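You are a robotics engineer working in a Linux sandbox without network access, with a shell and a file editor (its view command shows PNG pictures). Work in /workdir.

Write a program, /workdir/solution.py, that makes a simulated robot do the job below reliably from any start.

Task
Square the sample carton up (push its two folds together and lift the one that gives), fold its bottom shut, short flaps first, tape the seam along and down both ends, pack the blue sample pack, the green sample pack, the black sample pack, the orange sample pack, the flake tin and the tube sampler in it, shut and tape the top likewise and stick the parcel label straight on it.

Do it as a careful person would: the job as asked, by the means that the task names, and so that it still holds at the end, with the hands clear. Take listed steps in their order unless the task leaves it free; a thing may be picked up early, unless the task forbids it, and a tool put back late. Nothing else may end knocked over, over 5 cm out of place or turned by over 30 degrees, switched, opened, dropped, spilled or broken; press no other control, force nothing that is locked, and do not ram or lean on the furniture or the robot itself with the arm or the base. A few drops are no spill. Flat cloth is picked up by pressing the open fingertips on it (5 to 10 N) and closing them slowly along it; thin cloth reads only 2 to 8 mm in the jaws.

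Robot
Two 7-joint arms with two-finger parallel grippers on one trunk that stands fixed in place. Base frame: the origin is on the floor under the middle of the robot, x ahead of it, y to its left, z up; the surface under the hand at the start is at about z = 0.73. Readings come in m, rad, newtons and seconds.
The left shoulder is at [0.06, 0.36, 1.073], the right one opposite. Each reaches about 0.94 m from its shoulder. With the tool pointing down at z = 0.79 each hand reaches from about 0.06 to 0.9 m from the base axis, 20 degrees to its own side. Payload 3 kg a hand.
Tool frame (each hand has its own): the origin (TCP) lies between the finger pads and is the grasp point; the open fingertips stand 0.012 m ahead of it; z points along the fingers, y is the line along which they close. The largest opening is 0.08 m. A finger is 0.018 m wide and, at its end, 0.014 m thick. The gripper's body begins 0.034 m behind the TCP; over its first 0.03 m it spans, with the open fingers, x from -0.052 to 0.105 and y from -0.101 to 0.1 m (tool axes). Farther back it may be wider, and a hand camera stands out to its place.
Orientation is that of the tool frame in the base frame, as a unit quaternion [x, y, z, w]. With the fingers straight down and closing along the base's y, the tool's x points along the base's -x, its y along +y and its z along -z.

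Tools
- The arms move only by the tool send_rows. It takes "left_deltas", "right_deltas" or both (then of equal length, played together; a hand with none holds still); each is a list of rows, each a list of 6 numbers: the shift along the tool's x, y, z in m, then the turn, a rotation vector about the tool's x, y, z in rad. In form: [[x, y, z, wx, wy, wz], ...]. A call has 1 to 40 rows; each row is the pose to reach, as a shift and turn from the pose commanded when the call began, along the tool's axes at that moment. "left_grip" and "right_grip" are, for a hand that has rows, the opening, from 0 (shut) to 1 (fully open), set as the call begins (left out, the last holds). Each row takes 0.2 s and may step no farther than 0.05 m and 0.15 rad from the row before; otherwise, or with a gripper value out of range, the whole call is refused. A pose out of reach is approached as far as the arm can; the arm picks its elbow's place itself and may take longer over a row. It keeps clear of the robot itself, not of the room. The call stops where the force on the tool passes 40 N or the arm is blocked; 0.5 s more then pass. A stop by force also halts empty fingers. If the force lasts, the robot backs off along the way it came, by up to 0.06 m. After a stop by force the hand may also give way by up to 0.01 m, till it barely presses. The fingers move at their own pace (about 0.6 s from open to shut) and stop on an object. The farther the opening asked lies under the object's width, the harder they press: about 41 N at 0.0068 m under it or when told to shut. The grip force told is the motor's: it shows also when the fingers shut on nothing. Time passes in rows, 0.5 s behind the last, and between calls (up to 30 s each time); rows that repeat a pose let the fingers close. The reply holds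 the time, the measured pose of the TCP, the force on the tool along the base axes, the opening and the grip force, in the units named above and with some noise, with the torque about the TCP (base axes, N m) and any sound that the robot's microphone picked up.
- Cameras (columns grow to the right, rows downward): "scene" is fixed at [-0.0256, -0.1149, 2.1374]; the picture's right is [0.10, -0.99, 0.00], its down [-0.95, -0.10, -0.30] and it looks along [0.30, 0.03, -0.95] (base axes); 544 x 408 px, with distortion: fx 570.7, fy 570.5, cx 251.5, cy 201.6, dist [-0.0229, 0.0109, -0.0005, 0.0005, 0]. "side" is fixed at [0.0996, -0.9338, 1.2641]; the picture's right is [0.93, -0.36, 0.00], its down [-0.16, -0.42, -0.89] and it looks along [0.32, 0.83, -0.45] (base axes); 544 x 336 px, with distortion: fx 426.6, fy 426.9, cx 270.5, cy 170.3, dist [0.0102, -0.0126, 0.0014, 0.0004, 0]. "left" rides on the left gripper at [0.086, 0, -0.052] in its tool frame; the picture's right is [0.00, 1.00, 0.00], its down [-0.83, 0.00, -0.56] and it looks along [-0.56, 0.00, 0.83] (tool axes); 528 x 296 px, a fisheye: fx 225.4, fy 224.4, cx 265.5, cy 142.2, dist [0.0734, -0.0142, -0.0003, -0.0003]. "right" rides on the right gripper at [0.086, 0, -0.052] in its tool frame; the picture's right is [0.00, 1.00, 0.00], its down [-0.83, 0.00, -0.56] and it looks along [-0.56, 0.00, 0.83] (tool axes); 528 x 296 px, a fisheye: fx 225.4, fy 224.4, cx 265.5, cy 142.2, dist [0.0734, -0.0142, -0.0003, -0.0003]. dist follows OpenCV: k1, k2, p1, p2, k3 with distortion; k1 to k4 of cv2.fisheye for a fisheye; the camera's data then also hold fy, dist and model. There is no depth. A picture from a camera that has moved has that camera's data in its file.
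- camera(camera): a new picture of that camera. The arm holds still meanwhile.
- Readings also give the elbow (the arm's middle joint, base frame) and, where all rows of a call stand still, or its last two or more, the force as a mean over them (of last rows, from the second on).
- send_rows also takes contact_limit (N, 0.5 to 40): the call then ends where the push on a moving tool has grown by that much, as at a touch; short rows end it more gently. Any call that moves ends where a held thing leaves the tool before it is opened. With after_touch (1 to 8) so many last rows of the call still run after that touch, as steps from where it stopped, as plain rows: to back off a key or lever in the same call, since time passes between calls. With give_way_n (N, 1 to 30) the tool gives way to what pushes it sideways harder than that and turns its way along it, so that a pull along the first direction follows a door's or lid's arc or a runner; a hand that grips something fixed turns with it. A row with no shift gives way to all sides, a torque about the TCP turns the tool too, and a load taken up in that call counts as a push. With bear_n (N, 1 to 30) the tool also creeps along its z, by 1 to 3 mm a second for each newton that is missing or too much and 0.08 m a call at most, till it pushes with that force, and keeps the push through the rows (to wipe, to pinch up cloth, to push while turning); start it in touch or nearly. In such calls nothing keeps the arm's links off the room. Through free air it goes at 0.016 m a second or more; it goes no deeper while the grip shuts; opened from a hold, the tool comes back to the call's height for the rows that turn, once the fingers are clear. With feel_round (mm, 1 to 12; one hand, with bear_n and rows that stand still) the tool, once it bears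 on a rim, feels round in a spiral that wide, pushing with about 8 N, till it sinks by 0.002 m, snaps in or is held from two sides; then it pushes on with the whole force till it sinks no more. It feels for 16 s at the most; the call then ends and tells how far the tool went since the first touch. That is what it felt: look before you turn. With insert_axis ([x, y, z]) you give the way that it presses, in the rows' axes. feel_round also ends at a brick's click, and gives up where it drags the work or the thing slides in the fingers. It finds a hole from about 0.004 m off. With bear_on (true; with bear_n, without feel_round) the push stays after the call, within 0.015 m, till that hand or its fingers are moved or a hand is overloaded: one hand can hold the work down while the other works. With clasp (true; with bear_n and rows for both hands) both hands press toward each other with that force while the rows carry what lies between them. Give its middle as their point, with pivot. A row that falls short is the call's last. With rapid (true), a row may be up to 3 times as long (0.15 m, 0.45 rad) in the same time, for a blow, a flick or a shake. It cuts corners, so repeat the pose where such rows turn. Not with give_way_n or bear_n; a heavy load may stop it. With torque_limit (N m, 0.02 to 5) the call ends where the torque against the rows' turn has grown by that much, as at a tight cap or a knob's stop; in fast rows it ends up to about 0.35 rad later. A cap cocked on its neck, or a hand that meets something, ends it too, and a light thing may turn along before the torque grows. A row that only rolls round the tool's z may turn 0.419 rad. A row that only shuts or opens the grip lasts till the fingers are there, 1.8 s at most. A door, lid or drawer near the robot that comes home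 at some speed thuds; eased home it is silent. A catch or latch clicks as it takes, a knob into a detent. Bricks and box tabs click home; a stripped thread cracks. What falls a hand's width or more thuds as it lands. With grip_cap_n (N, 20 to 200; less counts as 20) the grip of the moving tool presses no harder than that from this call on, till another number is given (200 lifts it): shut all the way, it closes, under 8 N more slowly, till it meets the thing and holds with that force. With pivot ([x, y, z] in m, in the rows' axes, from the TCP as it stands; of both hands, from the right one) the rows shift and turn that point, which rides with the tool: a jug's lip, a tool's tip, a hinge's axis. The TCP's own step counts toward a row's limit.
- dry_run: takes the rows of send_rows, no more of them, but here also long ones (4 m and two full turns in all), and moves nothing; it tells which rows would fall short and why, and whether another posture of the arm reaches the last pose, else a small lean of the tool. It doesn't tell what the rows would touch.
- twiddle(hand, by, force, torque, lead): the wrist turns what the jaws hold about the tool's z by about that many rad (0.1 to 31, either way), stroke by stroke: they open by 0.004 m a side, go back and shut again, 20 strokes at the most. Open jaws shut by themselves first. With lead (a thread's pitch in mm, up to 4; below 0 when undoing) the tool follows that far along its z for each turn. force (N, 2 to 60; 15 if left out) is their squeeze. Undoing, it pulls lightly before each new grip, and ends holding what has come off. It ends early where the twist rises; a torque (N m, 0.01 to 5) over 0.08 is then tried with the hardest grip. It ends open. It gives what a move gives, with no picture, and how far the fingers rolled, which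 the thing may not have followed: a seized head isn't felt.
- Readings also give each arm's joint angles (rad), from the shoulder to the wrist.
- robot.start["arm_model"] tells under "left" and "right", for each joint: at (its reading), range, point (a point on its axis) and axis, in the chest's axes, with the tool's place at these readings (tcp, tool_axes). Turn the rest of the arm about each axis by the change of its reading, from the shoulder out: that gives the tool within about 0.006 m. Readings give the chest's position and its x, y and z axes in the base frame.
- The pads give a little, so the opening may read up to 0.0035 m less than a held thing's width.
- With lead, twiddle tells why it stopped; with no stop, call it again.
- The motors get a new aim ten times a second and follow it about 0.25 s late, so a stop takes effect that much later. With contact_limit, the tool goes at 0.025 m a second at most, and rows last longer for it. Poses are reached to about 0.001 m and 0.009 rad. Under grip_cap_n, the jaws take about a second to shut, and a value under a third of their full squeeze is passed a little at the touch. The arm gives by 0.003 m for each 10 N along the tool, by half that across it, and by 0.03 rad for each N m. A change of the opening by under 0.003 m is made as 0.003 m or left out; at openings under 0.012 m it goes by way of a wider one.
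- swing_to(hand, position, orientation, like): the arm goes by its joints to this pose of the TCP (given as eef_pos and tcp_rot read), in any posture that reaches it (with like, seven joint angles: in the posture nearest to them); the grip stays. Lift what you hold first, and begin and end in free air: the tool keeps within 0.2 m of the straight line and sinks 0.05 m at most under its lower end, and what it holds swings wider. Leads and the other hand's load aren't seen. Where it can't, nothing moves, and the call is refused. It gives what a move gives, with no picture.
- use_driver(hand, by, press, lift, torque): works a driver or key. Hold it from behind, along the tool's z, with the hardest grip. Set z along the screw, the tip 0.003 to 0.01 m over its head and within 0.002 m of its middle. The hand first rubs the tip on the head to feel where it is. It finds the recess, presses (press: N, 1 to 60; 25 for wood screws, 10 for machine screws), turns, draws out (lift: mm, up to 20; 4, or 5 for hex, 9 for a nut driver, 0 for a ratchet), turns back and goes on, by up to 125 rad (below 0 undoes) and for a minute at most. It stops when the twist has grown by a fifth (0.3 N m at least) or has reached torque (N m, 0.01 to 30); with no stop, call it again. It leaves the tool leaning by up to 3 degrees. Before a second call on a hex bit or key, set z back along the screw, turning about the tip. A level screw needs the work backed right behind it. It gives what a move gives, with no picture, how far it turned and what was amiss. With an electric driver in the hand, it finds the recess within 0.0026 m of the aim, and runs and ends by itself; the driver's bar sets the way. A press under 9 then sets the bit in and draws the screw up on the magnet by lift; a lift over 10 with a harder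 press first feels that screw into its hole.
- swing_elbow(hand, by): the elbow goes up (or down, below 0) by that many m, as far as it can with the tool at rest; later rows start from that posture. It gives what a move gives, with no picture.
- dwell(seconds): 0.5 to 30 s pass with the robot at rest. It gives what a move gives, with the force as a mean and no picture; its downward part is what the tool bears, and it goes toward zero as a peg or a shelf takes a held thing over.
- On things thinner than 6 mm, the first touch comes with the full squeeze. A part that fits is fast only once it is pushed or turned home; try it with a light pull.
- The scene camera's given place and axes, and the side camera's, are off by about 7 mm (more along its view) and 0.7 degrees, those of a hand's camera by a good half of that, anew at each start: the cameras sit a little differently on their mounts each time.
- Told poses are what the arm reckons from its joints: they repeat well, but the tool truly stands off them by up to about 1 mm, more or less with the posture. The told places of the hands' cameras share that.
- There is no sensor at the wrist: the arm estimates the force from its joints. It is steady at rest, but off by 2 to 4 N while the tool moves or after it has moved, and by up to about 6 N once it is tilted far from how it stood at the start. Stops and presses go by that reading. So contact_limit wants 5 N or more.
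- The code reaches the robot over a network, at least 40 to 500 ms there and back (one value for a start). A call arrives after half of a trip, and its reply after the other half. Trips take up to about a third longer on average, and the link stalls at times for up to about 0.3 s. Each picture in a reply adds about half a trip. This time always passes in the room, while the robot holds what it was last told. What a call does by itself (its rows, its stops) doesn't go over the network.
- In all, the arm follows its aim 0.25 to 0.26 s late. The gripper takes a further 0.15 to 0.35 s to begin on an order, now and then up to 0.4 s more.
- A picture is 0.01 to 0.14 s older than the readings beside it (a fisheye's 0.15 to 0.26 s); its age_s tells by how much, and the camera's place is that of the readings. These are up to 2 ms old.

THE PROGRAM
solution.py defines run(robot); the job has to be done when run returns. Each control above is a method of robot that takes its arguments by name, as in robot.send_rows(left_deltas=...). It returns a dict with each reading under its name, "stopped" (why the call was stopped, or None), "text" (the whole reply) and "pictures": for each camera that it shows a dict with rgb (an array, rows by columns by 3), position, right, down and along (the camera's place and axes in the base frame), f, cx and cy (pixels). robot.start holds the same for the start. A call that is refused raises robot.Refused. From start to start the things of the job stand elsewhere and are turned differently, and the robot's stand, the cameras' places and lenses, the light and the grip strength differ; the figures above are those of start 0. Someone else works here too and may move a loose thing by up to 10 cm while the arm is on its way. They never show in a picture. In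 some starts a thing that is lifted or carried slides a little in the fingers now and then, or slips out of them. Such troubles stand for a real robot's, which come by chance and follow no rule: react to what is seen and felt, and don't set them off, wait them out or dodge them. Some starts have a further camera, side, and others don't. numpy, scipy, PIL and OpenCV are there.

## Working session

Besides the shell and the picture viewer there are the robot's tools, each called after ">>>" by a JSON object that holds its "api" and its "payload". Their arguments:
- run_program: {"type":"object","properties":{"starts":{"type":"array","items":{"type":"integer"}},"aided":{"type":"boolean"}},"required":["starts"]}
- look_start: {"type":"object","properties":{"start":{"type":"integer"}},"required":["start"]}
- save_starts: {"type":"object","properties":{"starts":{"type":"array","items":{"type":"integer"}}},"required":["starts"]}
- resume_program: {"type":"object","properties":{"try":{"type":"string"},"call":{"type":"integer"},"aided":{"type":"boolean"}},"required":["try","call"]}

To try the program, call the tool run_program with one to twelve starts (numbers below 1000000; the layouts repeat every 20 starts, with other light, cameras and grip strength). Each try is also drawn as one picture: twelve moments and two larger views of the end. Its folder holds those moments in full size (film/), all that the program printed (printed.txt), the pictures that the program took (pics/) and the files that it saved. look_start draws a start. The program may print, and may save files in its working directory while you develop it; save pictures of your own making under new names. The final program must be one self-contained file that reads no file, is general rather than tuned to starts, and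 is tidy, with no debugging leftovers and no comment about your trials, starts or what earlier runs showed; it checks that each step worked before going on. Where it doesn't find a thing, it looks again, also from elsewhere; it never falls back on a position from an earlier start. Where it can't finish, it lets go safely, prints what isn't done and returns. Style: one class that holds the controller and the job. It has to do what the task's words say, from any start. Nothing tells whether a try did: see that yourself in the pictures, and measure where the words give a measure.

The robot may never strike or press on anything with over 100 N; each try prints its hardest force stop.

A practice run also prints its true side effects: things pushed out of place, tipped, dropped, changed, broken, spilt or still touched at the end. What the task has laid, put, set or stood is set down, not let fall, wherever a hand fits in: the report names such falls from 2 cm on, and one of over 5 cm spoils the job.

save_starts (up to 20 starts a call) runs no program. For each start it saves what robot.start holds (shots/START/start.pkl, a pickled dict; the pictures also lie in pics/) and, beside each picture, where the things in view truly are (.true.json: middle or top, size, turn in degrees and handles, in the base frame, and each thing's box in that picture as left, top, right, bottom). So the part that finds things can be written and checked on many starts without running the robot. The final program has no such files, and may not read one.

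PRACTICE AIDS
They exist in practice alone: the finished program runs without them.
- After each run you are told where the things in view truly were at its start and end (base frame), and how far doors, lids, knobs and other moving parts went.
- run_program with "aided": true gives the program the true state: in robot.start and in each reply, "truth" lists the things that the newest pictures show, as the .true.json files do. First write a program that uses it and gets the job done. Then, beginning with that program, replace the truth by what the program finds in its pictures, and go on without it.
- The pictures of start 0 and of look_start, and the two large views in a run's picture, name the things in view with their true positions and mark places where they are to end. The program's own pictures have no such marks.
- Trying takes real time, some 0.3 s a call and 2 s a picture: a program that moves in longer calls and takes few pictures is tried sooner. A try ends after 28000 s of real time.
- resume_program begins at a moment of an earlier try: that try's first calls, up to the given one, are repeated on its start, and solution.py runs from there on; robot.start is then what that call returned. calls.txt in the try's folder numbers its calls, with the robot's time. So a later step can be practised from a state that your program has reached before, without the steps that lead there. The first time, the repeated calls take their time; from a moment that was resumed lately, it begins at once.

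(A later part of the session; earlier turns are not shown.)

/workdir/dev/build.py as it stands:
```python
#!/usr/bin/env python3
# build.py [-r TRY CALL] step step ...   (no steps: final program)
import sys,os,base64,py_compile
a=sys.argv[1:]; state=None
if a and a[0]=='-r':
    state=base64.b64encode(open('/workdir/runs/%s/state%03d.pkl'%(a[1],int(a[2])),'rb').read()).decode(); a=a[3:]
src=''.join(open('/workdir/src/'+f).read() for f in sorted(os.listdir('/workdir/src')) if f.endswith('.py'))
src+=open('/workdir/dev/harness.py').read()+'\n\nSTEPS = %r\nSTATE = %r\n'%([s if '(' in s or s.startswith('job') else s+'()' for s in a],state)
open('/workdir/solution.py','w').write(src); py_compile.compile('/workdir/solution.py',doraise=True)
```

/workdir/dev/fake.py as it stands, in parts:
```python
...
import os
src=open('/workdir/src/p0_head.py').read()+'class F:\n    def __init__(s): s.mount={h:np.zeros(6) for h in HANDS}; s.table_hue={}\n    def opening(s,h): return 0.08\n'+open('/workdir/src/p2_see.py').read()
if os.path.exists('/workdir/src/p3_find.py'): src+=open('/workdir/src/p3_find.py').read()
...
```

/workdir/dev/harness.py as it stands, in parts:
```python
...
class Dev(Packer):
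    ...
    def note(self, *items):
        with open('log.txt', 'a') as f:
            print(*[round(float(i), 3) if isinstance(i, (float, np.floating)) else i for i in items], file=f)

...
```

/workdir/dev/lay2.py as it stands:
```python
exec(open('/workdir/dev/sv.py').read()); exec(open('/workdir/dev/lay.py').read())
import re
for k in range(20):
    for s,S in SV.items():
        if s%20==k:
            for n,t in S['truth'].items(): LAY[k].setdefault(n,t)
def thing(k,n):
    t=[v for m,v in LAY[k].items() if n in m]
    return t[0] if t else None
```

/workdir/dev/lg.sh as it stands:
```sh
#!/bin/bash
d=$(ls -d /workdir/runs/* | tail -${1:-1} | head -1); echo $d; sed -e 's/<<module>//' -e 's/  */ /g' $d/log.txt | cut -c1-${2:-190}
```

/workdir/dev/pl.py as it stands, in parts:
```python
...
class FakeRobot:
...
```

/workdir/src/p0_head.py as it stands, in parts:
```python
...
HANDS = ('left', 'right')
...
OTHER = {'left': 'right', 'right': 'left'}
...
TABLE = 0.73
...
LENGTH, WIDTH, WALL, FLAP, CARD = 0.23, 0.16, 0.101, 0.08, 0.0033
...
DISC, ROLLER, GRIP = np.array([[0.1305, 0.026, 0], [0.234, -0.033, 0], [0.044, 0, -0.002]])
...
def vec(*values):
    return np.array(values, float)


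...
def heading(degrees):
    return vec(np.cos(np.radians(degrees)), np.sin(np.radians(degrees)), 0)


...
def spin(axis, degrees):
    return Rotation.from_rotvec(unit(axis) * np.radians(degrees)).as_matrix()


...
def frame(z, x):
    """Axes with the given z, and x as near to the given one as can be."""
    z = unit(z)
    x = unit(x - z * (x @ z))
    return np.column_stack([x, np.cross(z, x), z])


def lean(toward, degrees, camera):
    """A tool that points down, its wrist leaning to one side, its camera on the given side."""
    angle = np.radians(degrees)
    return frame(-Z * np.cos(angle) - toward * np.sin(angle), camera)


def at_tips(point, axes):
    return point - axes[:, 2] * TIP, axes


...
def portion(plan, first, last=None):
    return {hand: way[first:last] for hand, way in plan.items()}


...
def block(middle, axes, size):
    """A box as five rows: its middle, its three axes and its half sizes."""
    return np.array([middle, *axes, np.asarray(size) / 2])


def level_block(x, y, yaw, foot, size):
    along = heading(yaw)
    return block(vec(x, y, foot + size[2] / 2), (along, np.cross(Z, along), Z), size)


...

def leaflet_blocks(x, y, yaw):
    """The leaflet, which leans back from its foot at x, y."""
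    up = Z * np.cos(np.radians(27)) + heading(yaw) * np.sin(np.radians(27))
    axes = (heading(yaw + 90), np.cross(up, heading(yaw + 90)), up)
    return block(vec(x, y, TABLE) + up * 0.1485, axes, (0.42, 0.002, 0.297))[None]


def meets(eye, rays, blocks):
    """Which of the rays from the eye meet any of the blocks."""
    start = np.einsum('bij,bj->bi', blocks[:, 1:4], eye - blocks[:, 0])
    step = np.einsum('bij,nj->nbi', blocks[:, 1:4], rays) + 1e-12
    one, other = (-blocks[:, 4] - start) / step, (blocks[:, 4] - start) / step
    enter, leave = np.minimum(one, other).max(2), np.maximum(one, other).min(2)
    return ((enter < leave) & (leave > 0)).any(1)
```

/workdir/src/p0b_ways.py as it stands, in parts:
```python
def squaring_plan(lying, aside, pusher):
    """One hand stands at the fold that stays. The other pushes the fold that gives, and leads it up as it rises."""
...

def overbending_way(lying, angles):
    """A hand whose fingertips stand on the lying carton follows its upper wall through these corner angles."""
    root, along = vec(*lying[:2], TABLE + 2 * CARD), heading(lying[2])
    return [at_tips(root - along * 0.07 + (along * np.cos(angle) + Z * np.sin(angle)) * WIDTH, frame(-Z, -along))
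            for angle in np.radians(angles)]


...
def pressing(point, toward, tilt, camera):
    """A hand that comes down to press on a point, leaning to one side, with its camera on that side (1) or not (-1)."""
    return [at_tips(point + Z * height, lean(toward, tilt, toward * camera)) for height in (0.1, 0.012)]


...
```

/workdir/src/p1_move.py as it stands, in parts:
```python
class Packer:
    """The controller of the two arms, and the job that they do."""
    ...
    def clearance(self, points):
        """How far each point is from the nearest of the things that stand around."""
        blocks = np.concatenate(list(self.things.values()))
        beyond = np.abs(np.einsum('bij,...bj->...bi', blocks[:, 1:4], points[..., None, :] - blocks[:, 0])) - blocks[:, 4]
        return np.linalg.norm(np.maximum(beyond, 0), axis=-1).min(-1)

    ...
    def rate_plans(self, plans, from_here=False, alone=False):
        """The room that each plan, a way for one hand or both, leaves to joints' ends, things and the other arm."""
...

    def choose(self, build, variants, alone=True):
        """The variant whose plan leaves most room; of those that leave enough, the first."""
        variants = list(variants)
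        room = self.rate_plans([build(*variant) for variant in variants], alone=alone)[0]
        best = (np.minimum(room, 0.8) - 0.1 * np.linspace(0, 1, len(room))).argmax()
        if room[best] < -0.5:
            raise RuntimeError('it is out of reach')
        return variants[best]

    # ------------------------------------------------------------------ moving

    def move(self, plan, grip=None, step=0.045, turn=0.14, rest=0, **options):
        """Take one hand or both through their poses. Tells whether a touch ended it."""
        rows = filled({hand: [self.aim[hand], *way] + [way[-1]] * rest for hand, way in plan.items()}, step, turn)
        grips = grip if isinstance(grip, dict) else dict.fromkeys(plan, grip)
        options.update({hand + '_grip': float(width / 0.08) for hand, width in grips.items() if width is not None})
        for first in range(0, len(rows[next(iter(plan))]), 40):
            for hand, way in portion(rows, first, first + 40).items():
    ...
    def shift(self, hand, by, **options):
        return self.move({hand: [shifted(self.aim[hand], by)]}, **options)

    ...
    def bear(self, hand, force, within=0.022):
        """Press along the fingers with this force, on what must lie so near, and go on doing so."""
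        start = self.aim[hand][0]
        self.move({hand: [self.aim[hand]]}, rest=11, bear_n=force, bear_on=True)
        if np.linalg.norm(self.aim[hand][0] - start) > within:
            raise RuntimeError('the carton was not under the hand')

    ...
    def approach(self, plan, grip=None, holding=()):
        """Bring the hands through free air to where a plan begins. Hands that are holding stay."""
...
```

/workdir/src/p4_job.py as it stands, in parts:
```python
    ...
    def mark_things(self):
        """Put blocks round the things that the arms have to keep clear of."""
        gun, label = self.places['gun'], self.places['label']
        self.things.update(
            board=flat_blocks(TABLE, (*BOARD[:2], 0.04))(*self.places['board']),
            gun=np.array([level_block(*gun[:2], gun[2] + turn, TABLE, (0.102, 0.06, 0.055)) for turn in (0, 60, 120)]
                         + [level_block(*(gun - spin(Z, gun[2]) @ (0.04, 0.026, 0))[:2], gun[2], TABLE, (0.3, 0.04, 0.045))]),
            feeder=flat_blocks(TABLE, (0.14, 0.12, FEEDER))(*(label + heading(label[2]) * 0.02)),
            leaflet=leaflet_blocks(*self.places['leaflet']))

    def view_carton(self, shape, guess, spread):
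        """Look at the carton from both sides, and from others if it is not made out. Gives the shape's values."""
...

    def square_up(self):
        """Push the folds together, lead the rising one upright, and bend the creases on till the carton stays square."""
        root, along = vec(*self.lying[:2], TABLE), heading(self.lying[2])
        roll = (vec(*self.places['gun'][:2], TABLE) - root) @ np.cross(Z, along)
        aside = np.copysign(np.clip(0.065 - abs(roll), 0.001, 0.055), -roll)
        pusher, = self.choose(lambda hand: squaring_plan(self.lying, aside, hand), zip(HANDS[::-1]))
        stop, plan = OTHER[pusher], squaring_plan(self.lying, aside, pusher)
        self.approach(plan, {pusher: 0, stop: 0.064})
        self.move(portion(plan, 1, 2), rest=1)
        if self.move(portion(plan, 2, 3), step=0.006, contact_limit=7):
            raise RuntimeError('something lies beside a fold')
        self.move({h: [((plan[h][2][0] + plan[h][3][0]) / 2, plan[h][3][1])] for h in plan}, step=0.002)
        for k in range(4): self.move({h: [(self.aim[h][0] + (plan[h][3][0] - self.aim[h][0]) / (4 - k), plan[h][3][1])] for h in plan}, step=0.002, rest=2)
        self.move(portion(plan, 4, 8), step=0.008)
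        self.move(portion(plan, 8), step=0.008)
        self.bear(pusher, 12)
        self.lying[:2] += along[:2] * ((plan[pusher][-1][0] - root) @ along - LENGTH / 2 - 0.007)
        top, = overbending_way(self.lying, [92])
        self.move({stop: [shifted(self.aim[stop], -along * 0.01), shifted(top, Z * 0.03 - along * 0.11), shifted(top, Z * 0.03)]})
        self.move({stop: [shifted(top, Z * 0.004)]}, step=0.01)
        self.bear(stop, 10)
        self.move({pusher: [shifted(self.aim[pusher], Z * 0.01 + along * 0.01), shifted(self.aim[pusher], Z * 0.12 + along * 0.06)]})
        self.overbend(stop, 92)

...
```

>>> {"api": "resume_program", "payload": {"try": "041_start6", "call": 9, "aided": true}}

```text
start 6: the program ran to its end; ended at 23 s after 9 calls; force stops 1, the hardest at 40 N; side effects: wj carton right is still touched; wj carton left is still touched; wj goods is still touched; picture: runs/043_start6/film.png
truly, at the start (base frame, m): sample carton middle [0.462, -0.043, 0.732], turned -86.0 degrees; sample pack middle [0.351, 0.16, 0.752], turned 0.0 degrees; sample carton inside top [0.417, -0.046, 0.813], turned -86.0 degrees; sample pack middle [0.439, 0.16, 0.752], turned 0.0 degrees; sample pack middle [0.527, 0.16, 0.752], turned 0.0 degrees; sample pack middle [0.615, 0.16, 0.752], turned 0.0 degrees; flake tin middle [0.402, 0.282, 0.753], turned -90.0 degrees; tube sampler middle [0.552, 0.282, 0.757], turned -90.0 degrees; parcel label middle [0.527, -0.57, 0.805], turned -89.0 degrees; sample board middle [0.482, 0.212, 0.735], turned -90.0 degrees; sample carton back top flap middle [0.564, -0.196, 0.741], turned to 0.1 degrees (shut 90.0, open 0.0); sample carton back wall middle [0.473, -0.202, 0.741],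 turned to 178.0 degrees (shut 90.0, open 0.0); red tape gun middle [0.509, -0.404, 0.759], turned -8.0 degrees; sample carton right wall middle [0.475, -0.237, 0.735], turned to 2.0 degrees (shut 90.0, open 0.0); muslin middle [0.663, 0.44, 0.752], its own corners [[0.67, 0.476, 0.731], [0.763, 0.472, 0.75], [0.599, 0.44, 0.772], [0.529, 0.456, 0.735]], 20% lying open; sample carton back bottom flap middle [0.382, -0.209, 0.741], turned to 0.1 degrees (shut 90.0, open 0.0)
truly, at the end (base frame, m): sample carton middle [0.463, -0.029, 0.734], turned -86.0 degrees; sample pack middle [0.351, 0.164, 0.752], turned 1.0 degrees; sample carton inside top [0.418, -0.03, 0.815], turned -86.0 degrees; sample pack middle [0.439, 0.165, 0.752], turned 0.0 degrees; sample pack middle [0.527, 0.166, 0.752], turned 0.0 degrees; sample pack middle [0.614, 0.166, 0.752], turned 0.0 degrees; flake tin middle [0.402, 0.286, 0.753], turned -89.0 degrees; tube sampler middle [0.552, 0.287, 0.757], turned -90.0 degrees; parcel label middle [0.527, -0.57, 0.805], turned -89.0 degrees; sample carton left wall middle [0.46, 0.015, 0.769], turned to 24.2 degrees (shut 90.0, open 0.0); sample carton right wall middle [0.475, -0.216, 0.77], turned to 24.2 degrees (shut 90.0, open 0.0); sample carton left bottom flap middle [0.373, 0.009, 0.769], turned to 0.1 degrees (shut 90.0, open 0.0); sample carton right bottom flap middle [0.388, -0.222, 0.77], turned to -0.1 degrees (shut 90.0, open 0.0); sample carton left top flap middle [0.547, 0.02, 0.769], turned to 0.1 degrees (shut 90.0, open 0.0); sample carton back wall middle [0.472, -0.173, 0.806], turned to 155.8 degrees (shut 90.0, open 0.0); sample board middle [0.482, 0.217, 0.735], turned -90.0 degrees
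truly, parts that move: sample carton back top flap turns from 90 (shut) to 0 (open) degrees: 0.1 at the start, 0.1 to 0.1 on the way, 0.1 at the end; sample carton back wall turns from 90 (shut) to 0 (open) degrees: 178 at the start, 155.6 to 178 on the way, 155.8 at the end; sample carton right wall turns from 90 (shut) to 0 (open) degrees: 2 at the start, 2 to 24.4 on the way, 24.2 at the end; sample carton back bottom flap turns from 90 (shut) to 0 (open) degrees: 0.1 at the start, 0.1 to 0.1 on the way, 0.1 at the end; sample carton left wall turns from 90 (shut) to 0 (open) degrees: 2 at the start, 2 to 24.4 on the way, 24.2 at the end; sample carton left bottom flap turns from 90 (shut) to 0 (open) degrees: 0.1 at the start, 0.1 to 0.1 on the way, 0.1 at the end; sample carton right bottom flap turns from 90 (shut) to 0 (open) degrees: -0.1 at the start, -0.1 to -0.1 on the way, -0.1 at the end; sample carton left top flap turns from 90 (shut) to 0 (open) degrees: 0.1 at the start, 0.1 to 0.1 on the way, 0.1 at the end
FAILED in square_up() RuntimeError('stopped in row 12 (right hand): the force on the tool passed its limit at 40 N (the readings are from after the stop); the commanded pose is now the measured one') [('square_up', 887), ('move', 475)]
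```

```bash
cd /workdir; dev/lg.sh
```

```text
/workdir/runs/043_start6
==== square_up()
#10 10s glide<approach<square_up l p[0.4491 0.0849 0.8641] F[-0.9 0.2 0.2] o0.0639 r p[ 0.4684 -0.332 0.8674] F[ 0.3 -0.7 1.5] o0.0000 
 T lB=0 lT=0 lw=2 rB=0 rw=2 c=[0.462,-0.043,0.732],-86.0,0 in=[0.417,-0.046,0.813]
#11 12s square_up l p[0.4499 0.0856 0.7689] F[-0.8 -1.9 0.3] o0.0639 r p[ 0.4701 -0.3321 0.7716] F[0.5 0.1 2.2] o0.0000 
#12 13s square_up l p[0.4499 0.0856 0.7439] F[ 0.1 -1.7 2. ] o0.0639 r p[ 0.4701 -0.3317 0.7466] F[-0.5 0.1 1.5] o0.0000 
#13 15s square_up l p[0.4498 0.0856 0.7437] F[ 0.2 -1.4 1.9] o0.0639 r p[ 0.4694 -0.3239 0.7469] F[ 0.5 -1. 2.2] o0.0000 
 T c=[0.462,-0.04,0.732],-86.0,0 in=[0.418,-0.043,0.813]
#14 16s square_up l p[0.4498 0.0855 0.7437] F[ 0.1 -1.4 1.9] o0.0639 r p[ 0.4692 -0.3215 0.7468] F[ 0.6 -1.3 1.9] o0.0000 
 T c=[0.462,-0.038,0.732],-86.0,0 in=[0.418,-0.041,0.813]
#15 17s square_up l p[0.4496 0.0862 0.7437] F[-0.1 1.4 1.8] o0.0639 r p[ 0.469 -0.3203 0.7468] F[ 0.7 -3.3 2.8] o0.0000 
 T c=[0.462,-0.037,0.732],-86.0,0 in=[0.418,-0.04,0.813]
#16 19s square_up l p[0.4499 0.0871 0.7435] F[0. 3.3 1.3] o0.0639 r p[ 0.4693 -0.3193 0.747 ] F[ 1.3 -6.5 3.1] o0.0000 
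 T c=[0.462,-0.036,0.732],-86.0,0 in=[0.418,-0.039,0.813]
#17 20s square_up l p[0.4498 0.0879 0.7438] F[-0.5 6. 1.2] o0.0639 r p[ 0.4693 -0.3182 0.7469] F[ 0.8 -9.3 2.9] o0.0000 
 T c=[0.462,-0.035,0.732],-86.0,0 in=[0.418,-0.038,0.813]
#18 23s square_up l p[0.4502 0.0953 0.7437] F[-1.3 3.4 1.3] o0.0639 r p[ 0.4751 -0.2981 0.8093] F[ 0.6 -3.2 2. ] o0.0099 stopped in row 12 (right hand): the force on the tool passed its limi
 T lw=24 rw=24 c=[0.462,-0.029,0.734],-87.0,1 in=[0.417,-0.03,0.815]
FAILED RuntimeError('stopped in row 12 (right hand): the force on the tool passed its limit at 40 N (the readings are from after the stop); the commanded pose is now the measured one')
```

```bash
cd /workdir; ls runs/043_start6/film; python3 - <<'EOF'
import cv2
i=cv2.imread('/workdir/runs/043_start6/film.png'); print(i.shape); cv2.imwrite('/workdir/v/a.png',i[600:])
EOF
grep -v "^TR\|  TR" runs/002_start6/printed.txt | cut -c1-230 | sed -n 3,24p; grep "  TR" runs/002_start6/printed.txt | cut -c1-150 | sed -n 1,20p
```

```text
00_8s.png
01_8s.png
02_13s.png
03_13s.png
04_13s.png
05_13s.png
06_19s.png
07_19s.png
08_19s.png
09_19s.png
10_23s.png
11_23s.png
(1000, 1280, 3)grep: runs/002_start6/printed.txt: No such file or directory
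grep: runs/002_start6/printed.txt: No such file or directory
```

View /workdir/v/a.png

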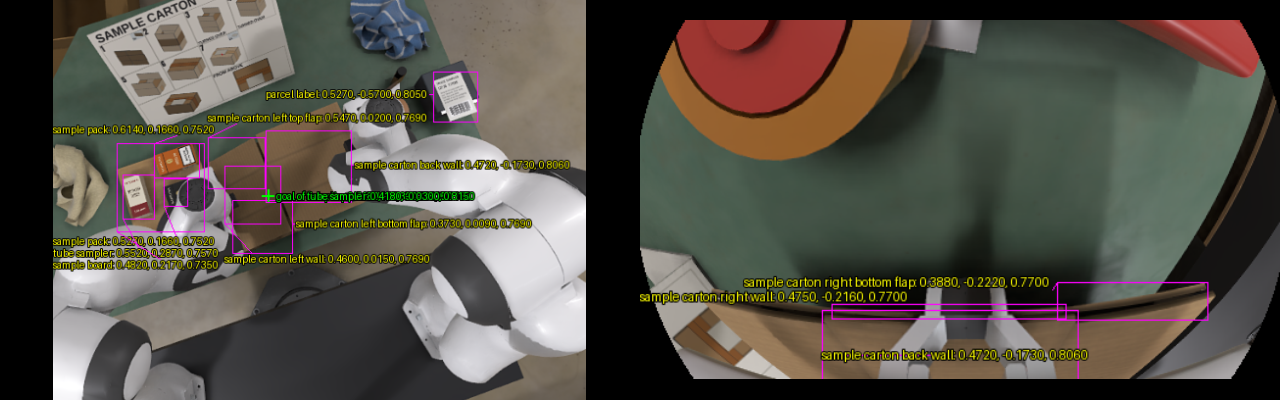

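```bash
cd /workdir; ls runs | head -8 | tr '\n' ' '; f=$(grep -l "^th45" runs/00*/printed.txt | head -1); echo $f; sed -e 's/  */ /g' $f | awk '/^(push|th|Rdown)/{a=$0; sub(/\| l .* F\[/,"L[",a); print substr($0,1,400)} /TR/{print substr($0,1,120)}' | sed -e 's/err\[[^]]*\]//g' | tail -34 | cut -c1-170
```

```text
002_start0 003_start6 004_start6 005_start6 006_start6 007_start0 008_start0 009_start0 runs/003_start6/printed.txt
push4 t=16.2 | l p[0.4528 0.088 0.7442]  0.1d F[ 0.1 0.1 -0.2] o0.0639 | r p[ 0.4607 -0.3236 0.7455]  0.1d F[-1.1 -0.8 1.8] o0.0317
 TR [('c back wall', 178.0), ('c right wall', 2.0), ('c left wall', 2.0)]
push5 t=17.4 | l p[0.4528 0.0879 0.7442]  0.1d F[ 0.1 0.2 -0.2] o0.0639 | r p[ 0.4612 -0.3214 0.7457]  0.1d F[-1.2 -0.9 2.4] o0.0317
 TR [('c back wall', 178.0), ('c right wall', 2.0), ('c left wall', 2.0)]
push6 t=18.6 | l p[0.4528 0.0879 0.7442]  0.1d F[ 0. 0.2 -0.4] o0.0639 | r p[ 0.4609 -0.3192 0.7456]  0.1d F[-1.1 -1.9 3.2] o0.0317
 TR [('c back wall', 178.0), ('c right wall', 2.0), ('c left wall', 2.0)]
push7 t=19.8 | l p[0.4527 0.0884 0.744 ]  0.3d F[-0.3 3.3 -0.2] o0.0639 | r p[ 0.4607 -0.3184 0.7456]  0.1d F[-1. -3.7 3.1] o0.0317
 TR [('c back wall', 178.0), ('c right wall', 2.0), ('c left wall', 2.0)]
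push8 t=20.9 | l p[0.4527 0.0889 0.744 ]  0.3d F[-0.6 4.4 0.4] o0.0639 | r p[ 0.4605 -0.3177 0.7455]  0.1d F[-0.6 -6.1 3.4] o0.0317
 TR [('c back wall', 178.0), ('c right wall', 2.0), ('c left wall', 2.0)]
push9 t=22.1 | l p[0.4527 0.0901 0.7442]  0.4d F[-1.3 6.3 1.2] o0.0639 | r p[ 0.4611 -0.3163 0.7456]  0.1d F[ -0.6 -10.6 3.5] o0.0317
 TR [('c back wall', 178.0), ('c right wall', 2.0), ('c left wall', 2.0)]
push10 t=23.3 | l p[0.4527 0.0904 0.7442]  0.6d F[-1.2 7. 1.3] o0.0639 | r p[ 0.4606 -0.316 0.7456]  0.1d F[ -0.6 -13. 4.3] o0.0317
 TR [('c back wall', 178.0), ('c right wall', 2.0), ('c left wall', 2.0)]
th3 t=24.9 | l p[0.4527 0.0906 0.7442]  0.6d F[-1.4 7.7 1.6] o0.0639 | r p[ 0.4602 -0.3155 0.7531]  0.3d F[ -1.1 -12. 1.5] o0.0317
 TR [('c back wall', 178.0), ('c right wall', 2.0), ('c left wall', 2.0)]
th6 t=26.3 | l p[0.4527 0.0906 0.7442]  0.5d F[-1.2 7.8 1.4] o0.0639 | r p[ 0.4604 -0.3152 0.762 ]  0.4d F[ -1.7 -11.5 1.5] o0.0317
 TR [('c back wall', 178.0), ('c right wall', 2.0), ('c left wall', 2.0)]
th10 t=27.7 | l p[0.4528 0.0908 0.7442]  0.5d F[-1.2 8.3 1.6] o0.0639 | r p[ 0.46 -0.3139 0.7728]  0.4d F[ -0.4 -15. 2.3] o0.0317
 TR [('c back wall', 178.0), ('c right wall', 2.0), ('c left wall', 2.0)]
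th15 t=29.1 | l p[0.4525 0.0916 0.7442]  0.6d F[-1.4 10.2 2.7] o0.0639 | r p[ 0.46 -0.3119 0.7868]  0.4d F[ 0.4 -17.2 2.8] o0.0317
 TR [('c back wall', 178.0), ('c right wall', 2.0), ('c left wall', 2.0)]
th22 t=30.9 | l p[0.4525 0.0913 0.744 ]  0.4d F[-1.4 9.3 1. ] o0.0639 | r p[ 0.4601 -0.3021 0.8058]  0.2d F[ 0.1 -10.2 2. ] o0.0317
 TR [('c back wall', 155.8), ('c right wall', 24.2), ('c left wall', 24.2)]
th30 t=32.5 | l p[0.4524 0.0911 0.7438]  0.5d F[-1.2 8.8 0.6] o0.0639 | r p[ 0.459 -0.2924 0.8264]  0.1d F[ 0.4 -9.5 3.9] o0.0317
 TR [('c back wall', 147.5), ('c right wall', 32.5), ('c left wall', 32.5)]
th45 t=34.7 | l p[0.4527 0.0906 0.7434]  0.5d F[-0.8 7.4 0. ] o0.0639 | r p[ 0.4577 -0.2665 0.8599]  0.1d F[-0.3 -7. 4.9] o0.0317
 TR [('c back wall', 131.9), ('c right wall', 48.1), ('c left wall', 48.2)]
th60 t=37.1 | l p[0.4546 0.0937 0.7481]  2.6d F[-3.2 20.2 11.3] o0.0639 | r p[ 0.4549 -0.2372 0.885 ]  0.5d F[ -1.4 -16.2 4.4] o0.0317
 TR [('c back wall', 116.3), ('c right wall', 63.7), ('c left wall', 63.7)]
th75 t=39.3 | l p[0.4538 0.0896 0.7451]  1.5d F[-0.9 6.6 3.9] o0.0639 | r p[ 0.4523 -0.1947 0.9012]  0.3d F[-0.6 -8.9 5.7] o0.0317
 TR [('c back wall', 81.4), ('c right wall', 98.6), ('c left wall', 98.6)]
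th90 t=41.1 | l p[0.4434 0.0779 0.7483]  13.5d F[ -6.9 -10.6 0.9] o0.0639 | r p[ 0.4485 -0.1748 0.9007]  0.0d F[-0.9 0.3 1.5] o0.0317
 TR [('c back wall', 68.4), ('c right wall', 111.6), ('c left wall', 111.6)]
```

```bash
cd /workdir; cat > v/t.py <<'EOF'
exec(open('/workdir/dev/pl.py').read())
for k in range(20):
    c=LAY[k].get('sample carton'); g=thing(k,'gun'); b=thing(k,'board'); l=thing(k,'leaflet')
    if not c: print(k,'none'); continue
    r=vec(*c['centre'][:2],0); u=heading(c['yaw']); v=np.cross(Z,u); s='%2d root %s yaw %4d'%(k,r[:2],c['yaw'])
    if g:
        d=vec(*g['handles'][0][:2],0)+spin(Z,g['yaw'])@DISC-r; s+=' roll u-C %.3f v %6.3f'%(d@u-0.275,d@v)
    if b:
        B=level_block(*b['centre'][:2],b['yaw'],0,(0.22,0.33,0.02))[None]; f=Packer(FakeRobot(k)); f.things={'b':B}
        s+=' board gap '+str(f.clearance(np.array([r-u*0.115+v*t for t in(-0.045,0,0.045)])))+' edge gap %.3f'%(min((r+u*a+v*t)[0] for a in(-0.115,0.275) for t in(-.13,.13))-b['centre'][0]+0.19)
    print(s)
EOF
python3 v/t.py
```

```text
 0 root [0.381 0.001] yaw  -91 roll u-C 0.076 v  0.023 board gap [0.018 0.018 0.018] edge gap 0.052
 1 root [0.449 0.003] yaw  -93
 2 root [0.38 0.  ] yaw  -90 roll u-C 0.056 v  0.045 board gap [0.024 0.025 0.027] edge gap 0.044
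 3 root [0.492 0.034] yaw  -91 roll u-C 0.054 v  0.045 board gap [0.052 0.05  0.048] edge gap 0.068
 4 root [ 0.516 -0.125] yaw  178 roll u-C -0.220 v  0.190 board gap [0.236 0.281 0.326] edge gap -0.010
 5 root [ 0.396 -0.05 ] yaw  -84 roll u-C 0.076 v  0.000 board gap [0.04  0.037 0.034] edge gap 0.066
 6 root [ 0.462 -0.043] yaw  -86 roll u-C 0.087 v  0.060 board gap [0.033 0.03  0.027] edge gap 0.032
 7 root [0.489 0.108] yaw  -92 board gap [0.02  0.022 0.024] edge gap 0.094
 8 root [ 0.394 -0.003] yaw  -78 roll u-C 0.053 v -0.064 board gap [0.063 0.053 0.043] edge gap 0.052
 9 root [0.627 0.044] yaw  -91 roll u-C 0.053 v  0.089 board gap [0.033 0.035 0.036] edge gap 0.034
10 root [0.502 0.091] yaw  -89 board gap [0.031 0.032 0.034] edge gap 0.070
11 root [0.441 0.098] yaw  -83 board gap [0.04  0.037 0.035] edge gap 0.058
12 root [0.507 0.053] yaw -103 roll u-C 0.058 v  0.063 board gap [0.028 0.037 0.046] edge gap 0.032
13 root [0.479 0.118] yaw  -85 roll u-C 0.101 v  0.006 board gap [0.036 0.03  0.025] edge gap 0.029
14 root [0.43 0.05] yaw  -90 board gap [0.021 0.023 0.025] edge gap 0.061
15 root [0.494 0.11 ] yaw  -89 roll u-C 0.068 v  0.042 board gap [0.023 0.021 0.019] edge gap 0.057
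16 root [0.538 0.045] yaw  -84 board gap [0.046 0.039 0.032] edge gap 0.052
17 root [0.611 0.047] yaw  -71 roll u-C 0.072 v  0.012 board gap [0.057 0.044 0.031] edge gap 0.003
18 root [0.58 0.1 ] yaw  -90 roll u-C 0.066 v  0.056 board gap [0.024 0.028 0.032] edge gap 0.047
19 root [0.524 0.113] yaw  -86 board gap [0.038 0.036 0.033] edge gap 0.077
```

```bash
cd /workdir; python3 - <<'EOF'
p=open('src/p0b_ways.py').read()
i=p.index('def overbending_way')
p='''def squaring_plan(lying, pusher, tilt):
    """One hand stands at the fold that stays. The other pushes the fold that gives, and lifts it on its arc."""
    root, along = vec(*lying[:2], TABLE), heading(lying[2])
    stop = -LENGTH / 2 - 0.013
    steps = [(LENGTH / 2 + WIDTH + 0.0135, height, height, tilt) for height in (0.12, 0.025, 0)]
    for angle in (2, 10, 20, 30, 40, 50, 60, 70, 80, 86, 92):
        sine, cosine = np.sin(np.radians(angle)), np.cos(np.radians(angle))
        # The steep wall slides along the body of the hand that stands, which moves the carton on.
        hinge = stop + max(0.008, 0.052 + (CARD - 0.061 * cosine) / sine)
        press, slide, level = np.interp(angle, (40, 80), (0.008, 0)), np.interp(angle, (65, 92), (0, 0.03)), angle > 35
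        steps.append((hinge + LENGTH + WIDTH * cosine + 0.009 + CARD * sine - press, WIDTH * (sine - 0.035) - slide, 0,
                      tilt * (not level)))
    return {pusher: [at_tips(root + along * ahead + Z * (height + 0.004), lean(np.cross(Z, along), slant, along))
                     for ahead, height, _, slant in steps],
            OTHER[pusher]: [at_tips(root + along * stop + Z * (lift + 0.002), frame(-Z, -along)) for _, _, lift, _ in steps]}


'''+p[i:]
open('src/p0b_ways.py','w').write(p)
p=open('src/p4_job.py').read()
i=p.index('    def square_up'); j=p.index('        self.bear(pusher, 12)')
p=p[:i]+'''    def make_room(self):
        """Slide the flat carton, if need be, till the fingers fit in at both folds. Tells which hand pushes, and its tilt."""
        outline = [(ahead, aside, 0.02) for ahead, half in ((-0.138, 0.045), (0.299, 0.016), (0.272, 0.13), (-0.112, 0.13))
                   for aside in np.linspace(-half, half, 9)]
        for _ in range(3):
            root, axes = vec(*self.lying[:2], TABLE), spin(Z, self.lying[2])
            shifts = sorted(product(np.r_[-0.01:0.02:0.005, 0.02:0.09:0.02], np.arange(-4, 5) * 0.015, [0]), key=np.linalg.norm)
            gaps = self.clearance(root + (np.array(shifts)[:, None] + outline) @ axes.T).min(1)
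            shifts = [axes @ shift for shift, gap in zip(shifts, gaps) if gap > 0.001 + 0.002 * any(np.round(shift, 4))]
            shift, *pushing = self.choose(
                lambda by, *rest: {hand: way[2::4] for hand, way in squaring_plan(self.lying + np.r_[by, 0], *rest).items()},
                product(shifts, HANDS[::-1], (12, -12)))
            self.note('room', shift, pushing)
            if np.linalg.norm(shift) < 0.001:
                return pushing
            self.drag(root + axes @ (WIDTH / 2, 0, 0.008), shift)
            self.lying = self.view_carton(lying_carton, self.lying + np.r_[shift, 0], (0.01, 0.01, 4, 0.01))
        raise RuntimeError('there is no room at the folds')

    def drag(self, point, shift):
        def build(hand, turn):
            return {hand: pressing(point, heading(turn), 0, 1) + pressing(point + shift, heading(turn), 0, 1)[1:]}

        (hand, way), = build(*self.choose(build, product(HANDS, (180, 90, 270)))).items()
        self.approach({hand: way}, 0.08)
        self.move({hand: way[1:2]})
        self.bear(hand, 8)
        self.shift(hand, shift, step=0.008, bear_n=8)
        self.shift(hand, Z * 0.05)

    def square_up(self):
        """Push the folds together, lift the one that gives, and bend the creases on till the carton stays square."""
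        pusher, tilt = self.make_room()
        root, along = vec(*self.lying[:2], TABLE), heading(self.lying[2])
        stop, plan = OTHER[pusher], squaring_plan(self.lying, pusher, tilt)
        self.approach(plan, {pusher: 0, stop: 0.064})
        self.move(portion(plan, 1, 2), rest=1)
        if self.move(portion(plan, 2, 3), step=0.006, contact_limit=7):
            raise RuntimeError('something lies beside a fold')
        self.move(portion(plan, 3, 4), step=0.004, rest=1)
        for k in range(4, 14, 2): self.move(portion(plan, k, k + 2), step=0.008)
'''+p[j:]
p=p.replace("self.bear(pusher, 12)","self.bear(pusher, 12, 0.03)")
open('src/p4_job.py','w').write(p)
EOF
dev/build.py -r 041_start6 9 square_up
```

```text
(no output)
```

>>> {"api": "resume_program", "payload": {"try": "041_start6", "call": 9, "aided": true}}

```text
start 6: the program ran to its end; ended at 8 s after 0 calls; force stops 0; side effects: none; picture: runs/044_start6/film.png
truly, at the start (base frame, m): sample carton middle [0.462, -0.043, 0.732], turned -86.0 degrees; sample pack middle [0.351, 0.16, 0.752], turned 0.0 degrees; sample carton inside top [0.417, -0.046, 0.813], turned -86.0 degrees; sample pack middle [0.439, 0.16, 0.752], turned 0.0 degrees; sample pack middle [0.527, 0.16, 0.752], turned 0.0 degrees; sample pack middle [0.615, 0.16, 0.752], turned 0.0 degrees; flake tin middle [0.402, 0.282, 0.753], turned -90.0 degrees; tube sampler middle [0.552, 0.282, 0.757], turned -90.0 degrees; parcel label middle [0.527, -0.57, 0.805], turned -89.0 degrees; sample board middle [0.482, 0.212, 0.735], turned -90.0 degrees; sample carton back top flap middle [0.564, -0.196, 0.741], turned to 0.1 degrees (shut 90.0, open 0.0); sample carton back wall middle [0.473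, -0.202, 0.741], turned to 178.0 degrees (shut 90.0, open 0.0); red tape gun middle [0.509, -0.404, 0.759], turned -8.0 degrees; sample carton right wall middle [0.475, -0.237, 0.735], turned to 2.0 degrees (shut 90.0, open 0.0); muslin middle [0.663, 0.44, 0.752], its own corners [[0.67, 0.476, 0.731], [0.763, 0.472, 0.75], [0.599, 0.44, 0.772], [0.529, 0.456, 0.735]], 20% lying open; sample carton back bottom flap middle [0.382, -0.209, 0.741], turned to 0.1 degrees (shut 90.0, open 0.0)
truly, at the end (base frame, m): sample carton middle [0.462, -0.043, 0.732], turned -86.0 degrees; sample pack middle [0.351, 0.16, 0.752], turned 0.0 degrees; sample carton inside top [0.417, -0.046, 0.813], turned -86.0 degrees; sample pack middle [0.439, 0.16, 0.752], turned 0.0 degrees; sample pack middle [0.527, 0.16, 0.752], turned 0.0 degrees; sample pack middle [0.615, 0.16, 0.752], turned 0.0 degrees; flake tin middle [0.402, 0.282, 0.753], turned -90.0 degrees; tube sampler middle [0.552, 0.282, 0.757], turned -90.0 degrees; parcel label middle [0.527, -0.57, 0.805], turned -89.0 degrees; sample carton left wall middle [0.459, -0.008, 0.738], turned to 2.0 degrees (shut 90.0, open 0.0); sample carton back wall middle [0.473, -0.202, 0.741], turned to 178.0 degrees (shut 90.0, open 0.0); sample carton right wall middle [0.475, -0.237, 0.735], turned to 2.0 degrees (shut 90.0, open 0.0); sample carton left bottom flap middle [0.372, -0.014, 0.738], turned to 0.1 degrees (shut 90.0, open 0.0); sample carton right bottom flap middle [0.388, -0.243, 0.734], turned to -0.1 degrees (shut 90.0, open 0.0); sample carton back bottom flap middle [0.382, -0.209, 0.741], turned to 0.1 degrees (shut 90.0, open 0.0); red tape gun middle [0.509, -0.404, 0.759], turned -8.0 degrees
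truly, parts that move: sample carton back top flap turns from 90 (shut) to 0 (open) degrees: 0.1 at the start, 0.1 to 0.1 on the way, 0.1 at the end; sample carton back wall turns from 90 (shut) to 0 (open) degrees: 178 at the start, 178 to 178 on the way, 178 at the end; sample carton right wall turns from 90 (shut) to 0 (open) degrees: 2 at the start, 2 to 2 on the way, 2 at the end; sample carton back bottom flap turns from 90 (shut) to 0 (open) degrees: 0.1 at the start, 0.1 to 0.1 on the way, 0.1 at the end; sample carton left wall turns from 90 (shut) to 0 (open) degrees: 2 at the start, 2 to 2 on the way, 2 at the end; sample carton left bottom flap turns from 90 (shut) to 0 (open) degrees: 0.1 at the start, 0.1 to 0.1 on the way, 0.1 at the end; sample carton right bottom flap turns from 90 (shut) to 0 (open) degrees: -0.1 at the start, -0.1 to -0.1 on the way, -0.1 at the end
FAILED in square_up() KeyError('left') [('square_up', 903), ('make_room', 886), ('drag', 894), ('choose', 448), ('rate_plans', 437)]
```

```bash
cd /workdir; dev/lg.sh
```

```text
/workdir/runs/044_start6
==== square_up()
room [-0.0147 -0.0059 0. ] ['right', -12]
FAILED KeyError('left')
```

```bash
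cd /workdir; python3 - <<'EOF'
p=open('src/p1_move.py').read()
i=p.index('    def choose'); j=p.index('    # ------------------------------------------------------------------ moving')
p=p[:i]+'''    def choose(self, build, variants, alone=True, enough=0.8):
        """The variant whose plan leaves most room; of those that leave enough, one of the first."""
        variants = list(variants)
        plans, room = [build(*variant) for variant in variants], np.full(len(variants), -2.0)
        for batch in np.array_split(np.arange(len(plans)), 1 + len(plans) // 32):
            for hands in {frozenset(plans[index]) for index in batch}:
                alike = [index for index in batch if set(plans[index]) == hands]
                room[alike] = self.rate_plans([plans[index] for index in alike], alone=alone)[0]
            if room.max() >= enough:
                break
        best = (np.minimum(room, enough) - 0.1 * np.linspace(0, 1, len(room))).argmax()
        self.note('choose', variants[best], room[best], room.max())
        if room[best] < -0.5:
            raise RuntimeError('it is out of reach')
        return variants[best]

'''+p[j:]
open('src/p1_move.py','w').write(p)
p=open('src/p4_job.py').read()
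p=p.replace("product(shifts, HANDS[::-1], (12, -12)))","product(shifts, HANDS[::-1], (12, -12)), enough=0.25)")
p=p.replace("            self.note('room', shift, pushing)\n","")
open('src/p4_job.py','w').write(p)
p=open('dev/pl.py').read()
p+='''
def fake2(k):
    f=Packer(FakeRobot(k)); c=LAY[k]['sample carton']; g=thing(k,'gun'); b=thing(k,'board'); l=thing(k,'leaflet'); t=thing(k,'label')
    f.lying=vec(*c['centre'][:2],c['yaw'],2)
    if k==4: f.lying[:2]=(0.581,-0.03) if 0 else c['centre'][:2]
    h=vec(*g['handles'][0][:2],0)+spin(Z,g['yaw'])@DISC
    lf=vec(*l['centre'][:2],0)-heading(l['yaw']+90)*0.0965 if l else vec(b['centre'][0]+0.23,f.lying[1]-0.05,0)
    f.places=dict(board=vec(*b['centre'][:2],b['yaw']+90),gun=vec(*h[:2],g['yaw']),label=vec(t['centre'][0]-0.008,t['centre'][1],t['yaw']+90),leaflet=vec(*lf[:2],l['yaw']+90 if l else 0))
    f.mark_things(); f.note=print
    return f
'''
open('dev/pl.py','w').write(p)
EOF
cat > v/t.py <<'EOF'
exec(open('/workdir/dev/pl.py').read())
class Stop(Exception): pass
def stop(*a): raise Stop
for k in (0,2,3,4,5,6,8,9,12,13,15,17,18):
    f=fake2(k); f.drag=stop; t=time.time(); print(k,end=' ')
    try: f.make_room()
    except Stop: pass
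    except RuntimeError as e: print(e)
print(f.places, fake2(4).places)
EOF
time python3 v/t.py
```

```text
0 choose (array([-0.03 , -0.009,  0.   ]), 'right', -12) 0.25718654647147215 0.25718654647147215
2 Traceback (most recent call last):
  File "/workdir/v/t.py", line 6, in <module>
    try: f.make_room()
         ~~~~~~~~~~~^^
  File "src", line 887, in make_room
  File "src", line 453, in choose
    return umr_maximum(a, axis, None, out, keepdims, initial, where)
ValueError: zero-size array to reduction operation maximum which has no identity

real	0m0.737s
user	0m0.759s
sys	0m0.126s
```

```bash
cd /workdir; sed -i 's/((-0.138, 0.045), (0.299, 0.016), (0.272, 0.13), (-0.112, 0.13))/((-0.137, 0.045), (0.298, 0.016), (0.262, 0.13), (-0.112, 0.13))/' src/p4_job.py; time python3 v/t.py
```

```text
0 choose (array([-0.03 , -0.009,  0.   ]), 'right', -12) 0.25718654647147215 0.25718654647147215
2 choose (array([-0.03 , -0.005,  0.   ]), 'right', -12) 0.2974871516839691 0.2974871516839691
3 choose (array([-0.015,  0.005,  0.   ]), 'right', -12) 0.3921882858687635 0.5295131750613269
4 choose (array([ 0.005, -0.   ,  0.   ]), 'right', 12) 0.3728783909944295 0.5213580852022867
5 choose (array([-0.03 ,  0.002,  0.   ]), 'right', -12) 0.4707169120570084 0.4940810472521848
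6 choose (array([0., 0., 0.]), 'right', -12) 0.6381827662809809 0.7243232375962494
8 choose (array([0., 0., 0.]), 'right', 12) 0.40639215055419325 0.49536661367657786
9 choose (array([0., 0., 0.]), 'right', -12) 0.47661289446911065 0.6585397846945795
12 choose (array([0., 0., 0.]), 'right', -12) 0.43204367497863105 0.5628112207579683
13 choose (array([0., 0., 0.]), 'right', 12) 0.5076716386946801 0.5076716386955461
15 choose (array([-0.03 , -0.006,  0.   ]), 'right', -12) 0.493134937853525 0.5737059036707373
17 choose (array([-0.016, -0.   ,  0.   ]), 'right', -12) 0.363825886803532 0.4935782668107483
18 choose (array([0., 0., 0.]), 'right', -12) 0.458415124448015 0.583507440274244
{'board': array([0.593, 0.355, 5.   ]), 'gun': array([ 0.636, -0.241,  3.   ]), 'label': array([ 0.602, -0.413,  5.   ]), 'leaflet': array([0.823, 0.05 , 0.   ])} {'board': array([0.437, 0.252, 3.   ]), 'gun': array([ 0.455, -0.313,  2.   ]), 'label': array([ 0.431, -0.508, -3.   ]), 'leaflet': array([ 0.681,  0.066, -3.   ])}
real	0m4.524s
user	0m4.502s
sys	0m0.158s
```

```bash
cd /workdir; python3 - <<'EOF'
p=open('src/p0_head.py').read()
i=p.index('def leaflet_blocks'); j=p.index('def meets')
p=p[:i]+'''def leaflet_blocks(x, y, yaw, depth=0.002):
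    """The leaflet, which leans back from its foot at x, y, and so much of the room behind it."""
    up = Z * np.cos(np.radians(27)) + heading(yaw) * np.sin(np.radians(27))
    back = np.cross(heading(yaw + 90), up)
    return block(vec(x, y, TABLE) + up * 0.1485 + back * depth / 2, (heading(yaw + 90), back, up), (0.42, depth, 0.297))[None]


'''+p[j:]
open('src/p0_head.py','w').write(p)
p=open('src/p4_job.py').read()
p=p.replace("leaflet_blocks(*self.places['leaflet']))","leaflet_blocks(*self.places['leaflet'], 0.15))")
open('src/p4_job.py','w').write(p)
EOF
sed -i 's/for k in (0,2,3,4,5,6,8,9,12,13,15,17,18)/for k in (4,)/' v/t.py; python3 v/t.py | head -1;  dev/build.py -r 041_start6 9 mark_things square_up
```

```text
4 choose (array([-0.002, -0.045,  0.   ]), 'left', 12) 0.5852796883627844 0.5881884227627934
```

>>> {"api": "resume_program", "payload": {"try": "041_start6", "call": 9, "aided": true}}

```text
start 6: the program ran to its end; ended at 19 s after 6 calls; force stops 1, the hardest at 43 N; side effects: none; picture: runs/045_start6/film.png
truly, at the start (base frame, m): sample carton middle [0.462, -0.043, 0.732], turned -86.0 degrees; sample pack middle [0.351, 0.16, 0.752], turned 0.0 degrees; sample carton inside top [0.417, -0.046, 0.813], turned -86.0 degrees; sample pack middle [0.439, 0.16, 0.752], turned 0.0 degrees; sample pack middle [0.527, 0.16, 0.752], turned 0.0 degrees; sample pack middle [0.615, 0.16, 0.752], turned 0.0 degrees; flake tin middle [0.402, 0.282, 0.753], turned -90.0 degrees; tube sampler middle [0.552, 0.282, 0.757], turned -90.0 degrees; parcel label middle [0.527, -0.57, 0.805], turned -89.0 degrees; sample board middle [0.482, 0.212, 0.735], turned -90.0 degrees; sample carton back top flap middle [0.564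, -0.196, 0.741], turned to 0.1 degrees (shut 90.0, open 0.0); sample carton back wall middle [0.473, -0.202, 0.741], turned to 178.0 degrees (shut 90.0, open 0.0); red tape gun middle [0.509, -0.404, 0.759], turned -8.0 degrees; sample carton right wall middle [0.475, -0.237, 0.735], turned to 2.0 degrees (shut 90.0, open 0.0); muslin middle [0.663, 0.44, 0.752], its own corners [[0.67, 0.476, 0.731], [0.763, 0.472, 0.75], [0.599, 0.44, 0.772], [0.529, 0.456, 0.735]], 20% lying open; sample carton back bottom flap middle [0.382, -0.209, 0.741], turned to 0.1 degrees (shut 90.0, open 0.0)
truly, at the end (base frame, m): sample carton middle [0.462, -0.031, 0.732], turned -86.0 degrees; sample pack middle [0.351, 0.165, 0.752], turned 1.0 degrees; sample carton inside top [0.417, -0.034, 0.813], turned -86.0 degrees; sample pack middle [0.439, 0.167, 0.752], turned 1.0 degrees; sample pack middle [0.526, 0.167, 0.752], turned 1.0 degrees; sample pack middle [0.614, 0.168, 0.752], turned 0.0 degrees; flake tin middle [0.401, 0.288, 0.753], turned -89.0 degrees; tube sampler middle [0.551, 0.289, 0.757], turned -90.0 degrees; parcel label middle [0.527, -0.57, 0.805], turned -89.0 degrees; sample carton left wall middle [0.459, 0.004, 0.738], turned to 2.0 degrees (shut 90.0, open 0.0); sample carton right wall middle [0.474, -0.226, 0.735], turned to 2.0 degrees (shut 90.0, open 0.0); sample carton left bottom flap middle [0.372, -0.002, 0.738], turned to 0.2 degrees (shut 90.0, open 0.0); sample board middle [0.482, 0.219, 0.735], turned -89.0 degrees; sample carton left top flap middle [0.546, 0.009, 0.738], turned to 0.2 degrees (shut 90.0, open 0.0); red tape gun middle [0.509, -0.404, 0.759], turned -8.0 degrees; sample carton back wall middle [0.472, -0.191, 0.741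], turned to 178.0 degrees (shut 90.0, open 0.0)
truly, parts that move: sample carton back top flap turns from 90 (shut) to 0 (open) degrees: 0.1 at the start, 0.1 to 0.1 on the way, 0.1 at the end; sample carton back wall turns from 90 (shut) to 0 (open) degrees: 178 at the start, 178 to 178 on the way, 178 at the end; sample carton right wall turns from 90 (shut) to 0 (open) degrees: 2 at the start, 2 to 2 on the way, 2 at the end; sample carton back bottom flap turns from 90 (shut) to 0 (open) degrees: 0.1 at the start, 0.1 to 0.1 on the way, 0.1 at the end; sample carton left wall turns from 90 (shut) to 0 (open) degrees: 2 at the start, 2 to 2 on the way, 2 at the end; sample carton left bottom flap turns from 90 (shut) to 0 (open) degrees: 0.1 at the start, 0.1 to 0.2 on the way, 0.2 at the end; sample carton right bottom flap turns from 90 (shut) to 0 (open) degrees: -0.1 at the start, -0.1 to -0.1 on the way, -0.1 at the end; sample carton left top flap turns from 90 (shut) to 0 (open) degrees: 0.1 at the start, 0.1 to 0.2 on the way, 0.2 at the end
mark_things() done: call 9 t=8 cpu 0.0
FAILED in square_up() RuntimeError('stopped in row 7 (right hand): the force on the tool passed its limit at 43 N (the readings are from after the stop); the commanded pose is now the measured one') [('square_up', 917), ('move', 479)]
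```

```bash
cd /workdir; dev/lg.sh
```

```text
/workdir/runs/045_start6
==== mark_things()
==== square_up()
choose (array([0., 0., 0.]), 'right', -12) 0.644 0.73
#10 11s glide<approach<square_up l p[0.4517 0.0847 0.8634] F[-0.7 0.4 0.6] o0.0639 r p[ 0.4752 -0.3314 0.8654] F[-0.7 -0.5 1.9] o0.0000 
 T lB=0 lT=0 lw=2 rB=0 rw=2 c=[0.462,-0.043,0.732],-86.0,0 in=[0.417,-0.046,0.813]
#11 12s square_up l p[0.4522 0.0855 0.7695] F[-0.1 -1.5 -0.1] o0.0639 r p[ 0.4747 -0.3299 0.7711] F[-1.3 0.5 1.8] o0.0000 
#12 14s square_up l p[0.4519 0.0852 0.7442] F[-0.5 -0.8 0.6] o0.0639 r p[ 0.4751 -0.3305 0.7458] F[-1.3 -0.3 2.6] o0.0000 
#13 15s square_up l p[0.4519 0.0891 0.7442] F[-1.1 7.7 1.7] o0.0639 r p[ 0.474 -0.3175 0.7457] F[ -0.3 -10.8 2.4] o0.0000 
 T c=[0.462,-0.034,0.732],-86.0,0 in=[0.417,-0.037,0.813]
#14 17s square_up l p[0.4518 0.0909 0.7439] F[-1.7 11.9 1.8] o0.0639 r p[ 0.4736 -0.3115 0.7951] F[ -0.1 -21.3 3.8] o0.0000 
 T c=[0.462,-0.032,0.746],-86.0,7 in=[0.417,-0.024,0.827]
#15 19s square_up l p[0.4516 0.096 0.7437] F[-0.1 0.8 0.4] o0.0639 r p[ 0.4749 -0.299 0.8306] F[-0.2 0.3 1.1] o0.0101 stopped in row 7 (right hand): the force on the tool passed its limit at
 T c=[0.462,-0.031,0.732],-86.0,0 in=[0.417,-0.034,0.813]
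FAILED RuntimeError('stopped in row 7 (right hand): the force on the tool passed its limit at 43 N (the readings are from after the stop); the commanded pose is now the measured one')
```

```bash
cd /workdir; python3 - <<'EOF'
p=open('src/p0b_ways.py').read()
i=p.index('def overbending_way')
p='''def squaring_plan(lying, pusher, tilt):
    """One hand stands at the fold that stays. The other pushes the fold that gives, and lifts it on its arc.

    Both lean a little at first, to push on the layers of card that make the carton open. Later the steep wall
    slides along the body of the hand that stands, which moves the carton on.
    """
    root, along = vec(*lying[:2], TABLE), heading(lying[2])
    across, stop = np.cross(Z, along), -LENGTH / 2 - 0.013
    steps = [(LENGTH / 2 + WIDTH + 0.0145, height, height, 1) for height in (0.12, 0.025, 0)]
    for angle in (2, 10, 20, 30, 40, 50, 60, 70, 80, 86, 92):
        sine, cosine = np.sin(np.radians(angle)), np.cos(np.radians(angle))
        hinge = stop + max(0.008, 0.052 + (CARD - 0.061 * cosine) / sine)
        press, slide = np.interp(angle, (2, 20, 80), (0.01, 0.005, 0)), np.interp(angle, (65, 92), (0, 0.03))
        steps.append((hinge + LENGTH + WIDTH * cosine + 0.009 + CARD * sine - press, WIDTH * (sine - 0.035) - slide, 0,
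                      np.interp(angle, (20, 45), (1, 0))))
    return {pusher: [at_tips(root + along * ahead + Z * (height + 0.0055), spin(across, -11 * part) @ lean(across, tilt * part, along))
                     for ahead, height, _, part in steps],
            OTHER[pusher]: [at_tips(root + along * stop + Z * (lift + 0.0025), lean(-along, 5 * part, -along))
                            for _, _, lift, part in steps]}


'''+p[i:]
open('src/p0b_ways.py','w').write(p)
p=open('src/p4_job.py').read()
p=p.replace("for k in range(4, 14, 2): self.move(portion(plan, k, k + 2), step=0.008)","for k in range(4, 14, 1): self.move(portion(plan, k, k + 1), step=0.008)")
open('src/p4_job.py','w').write(p)
EOF
dev/build.py -r 041_start6 9 mark_things square_up
```

```text
(no output)
```

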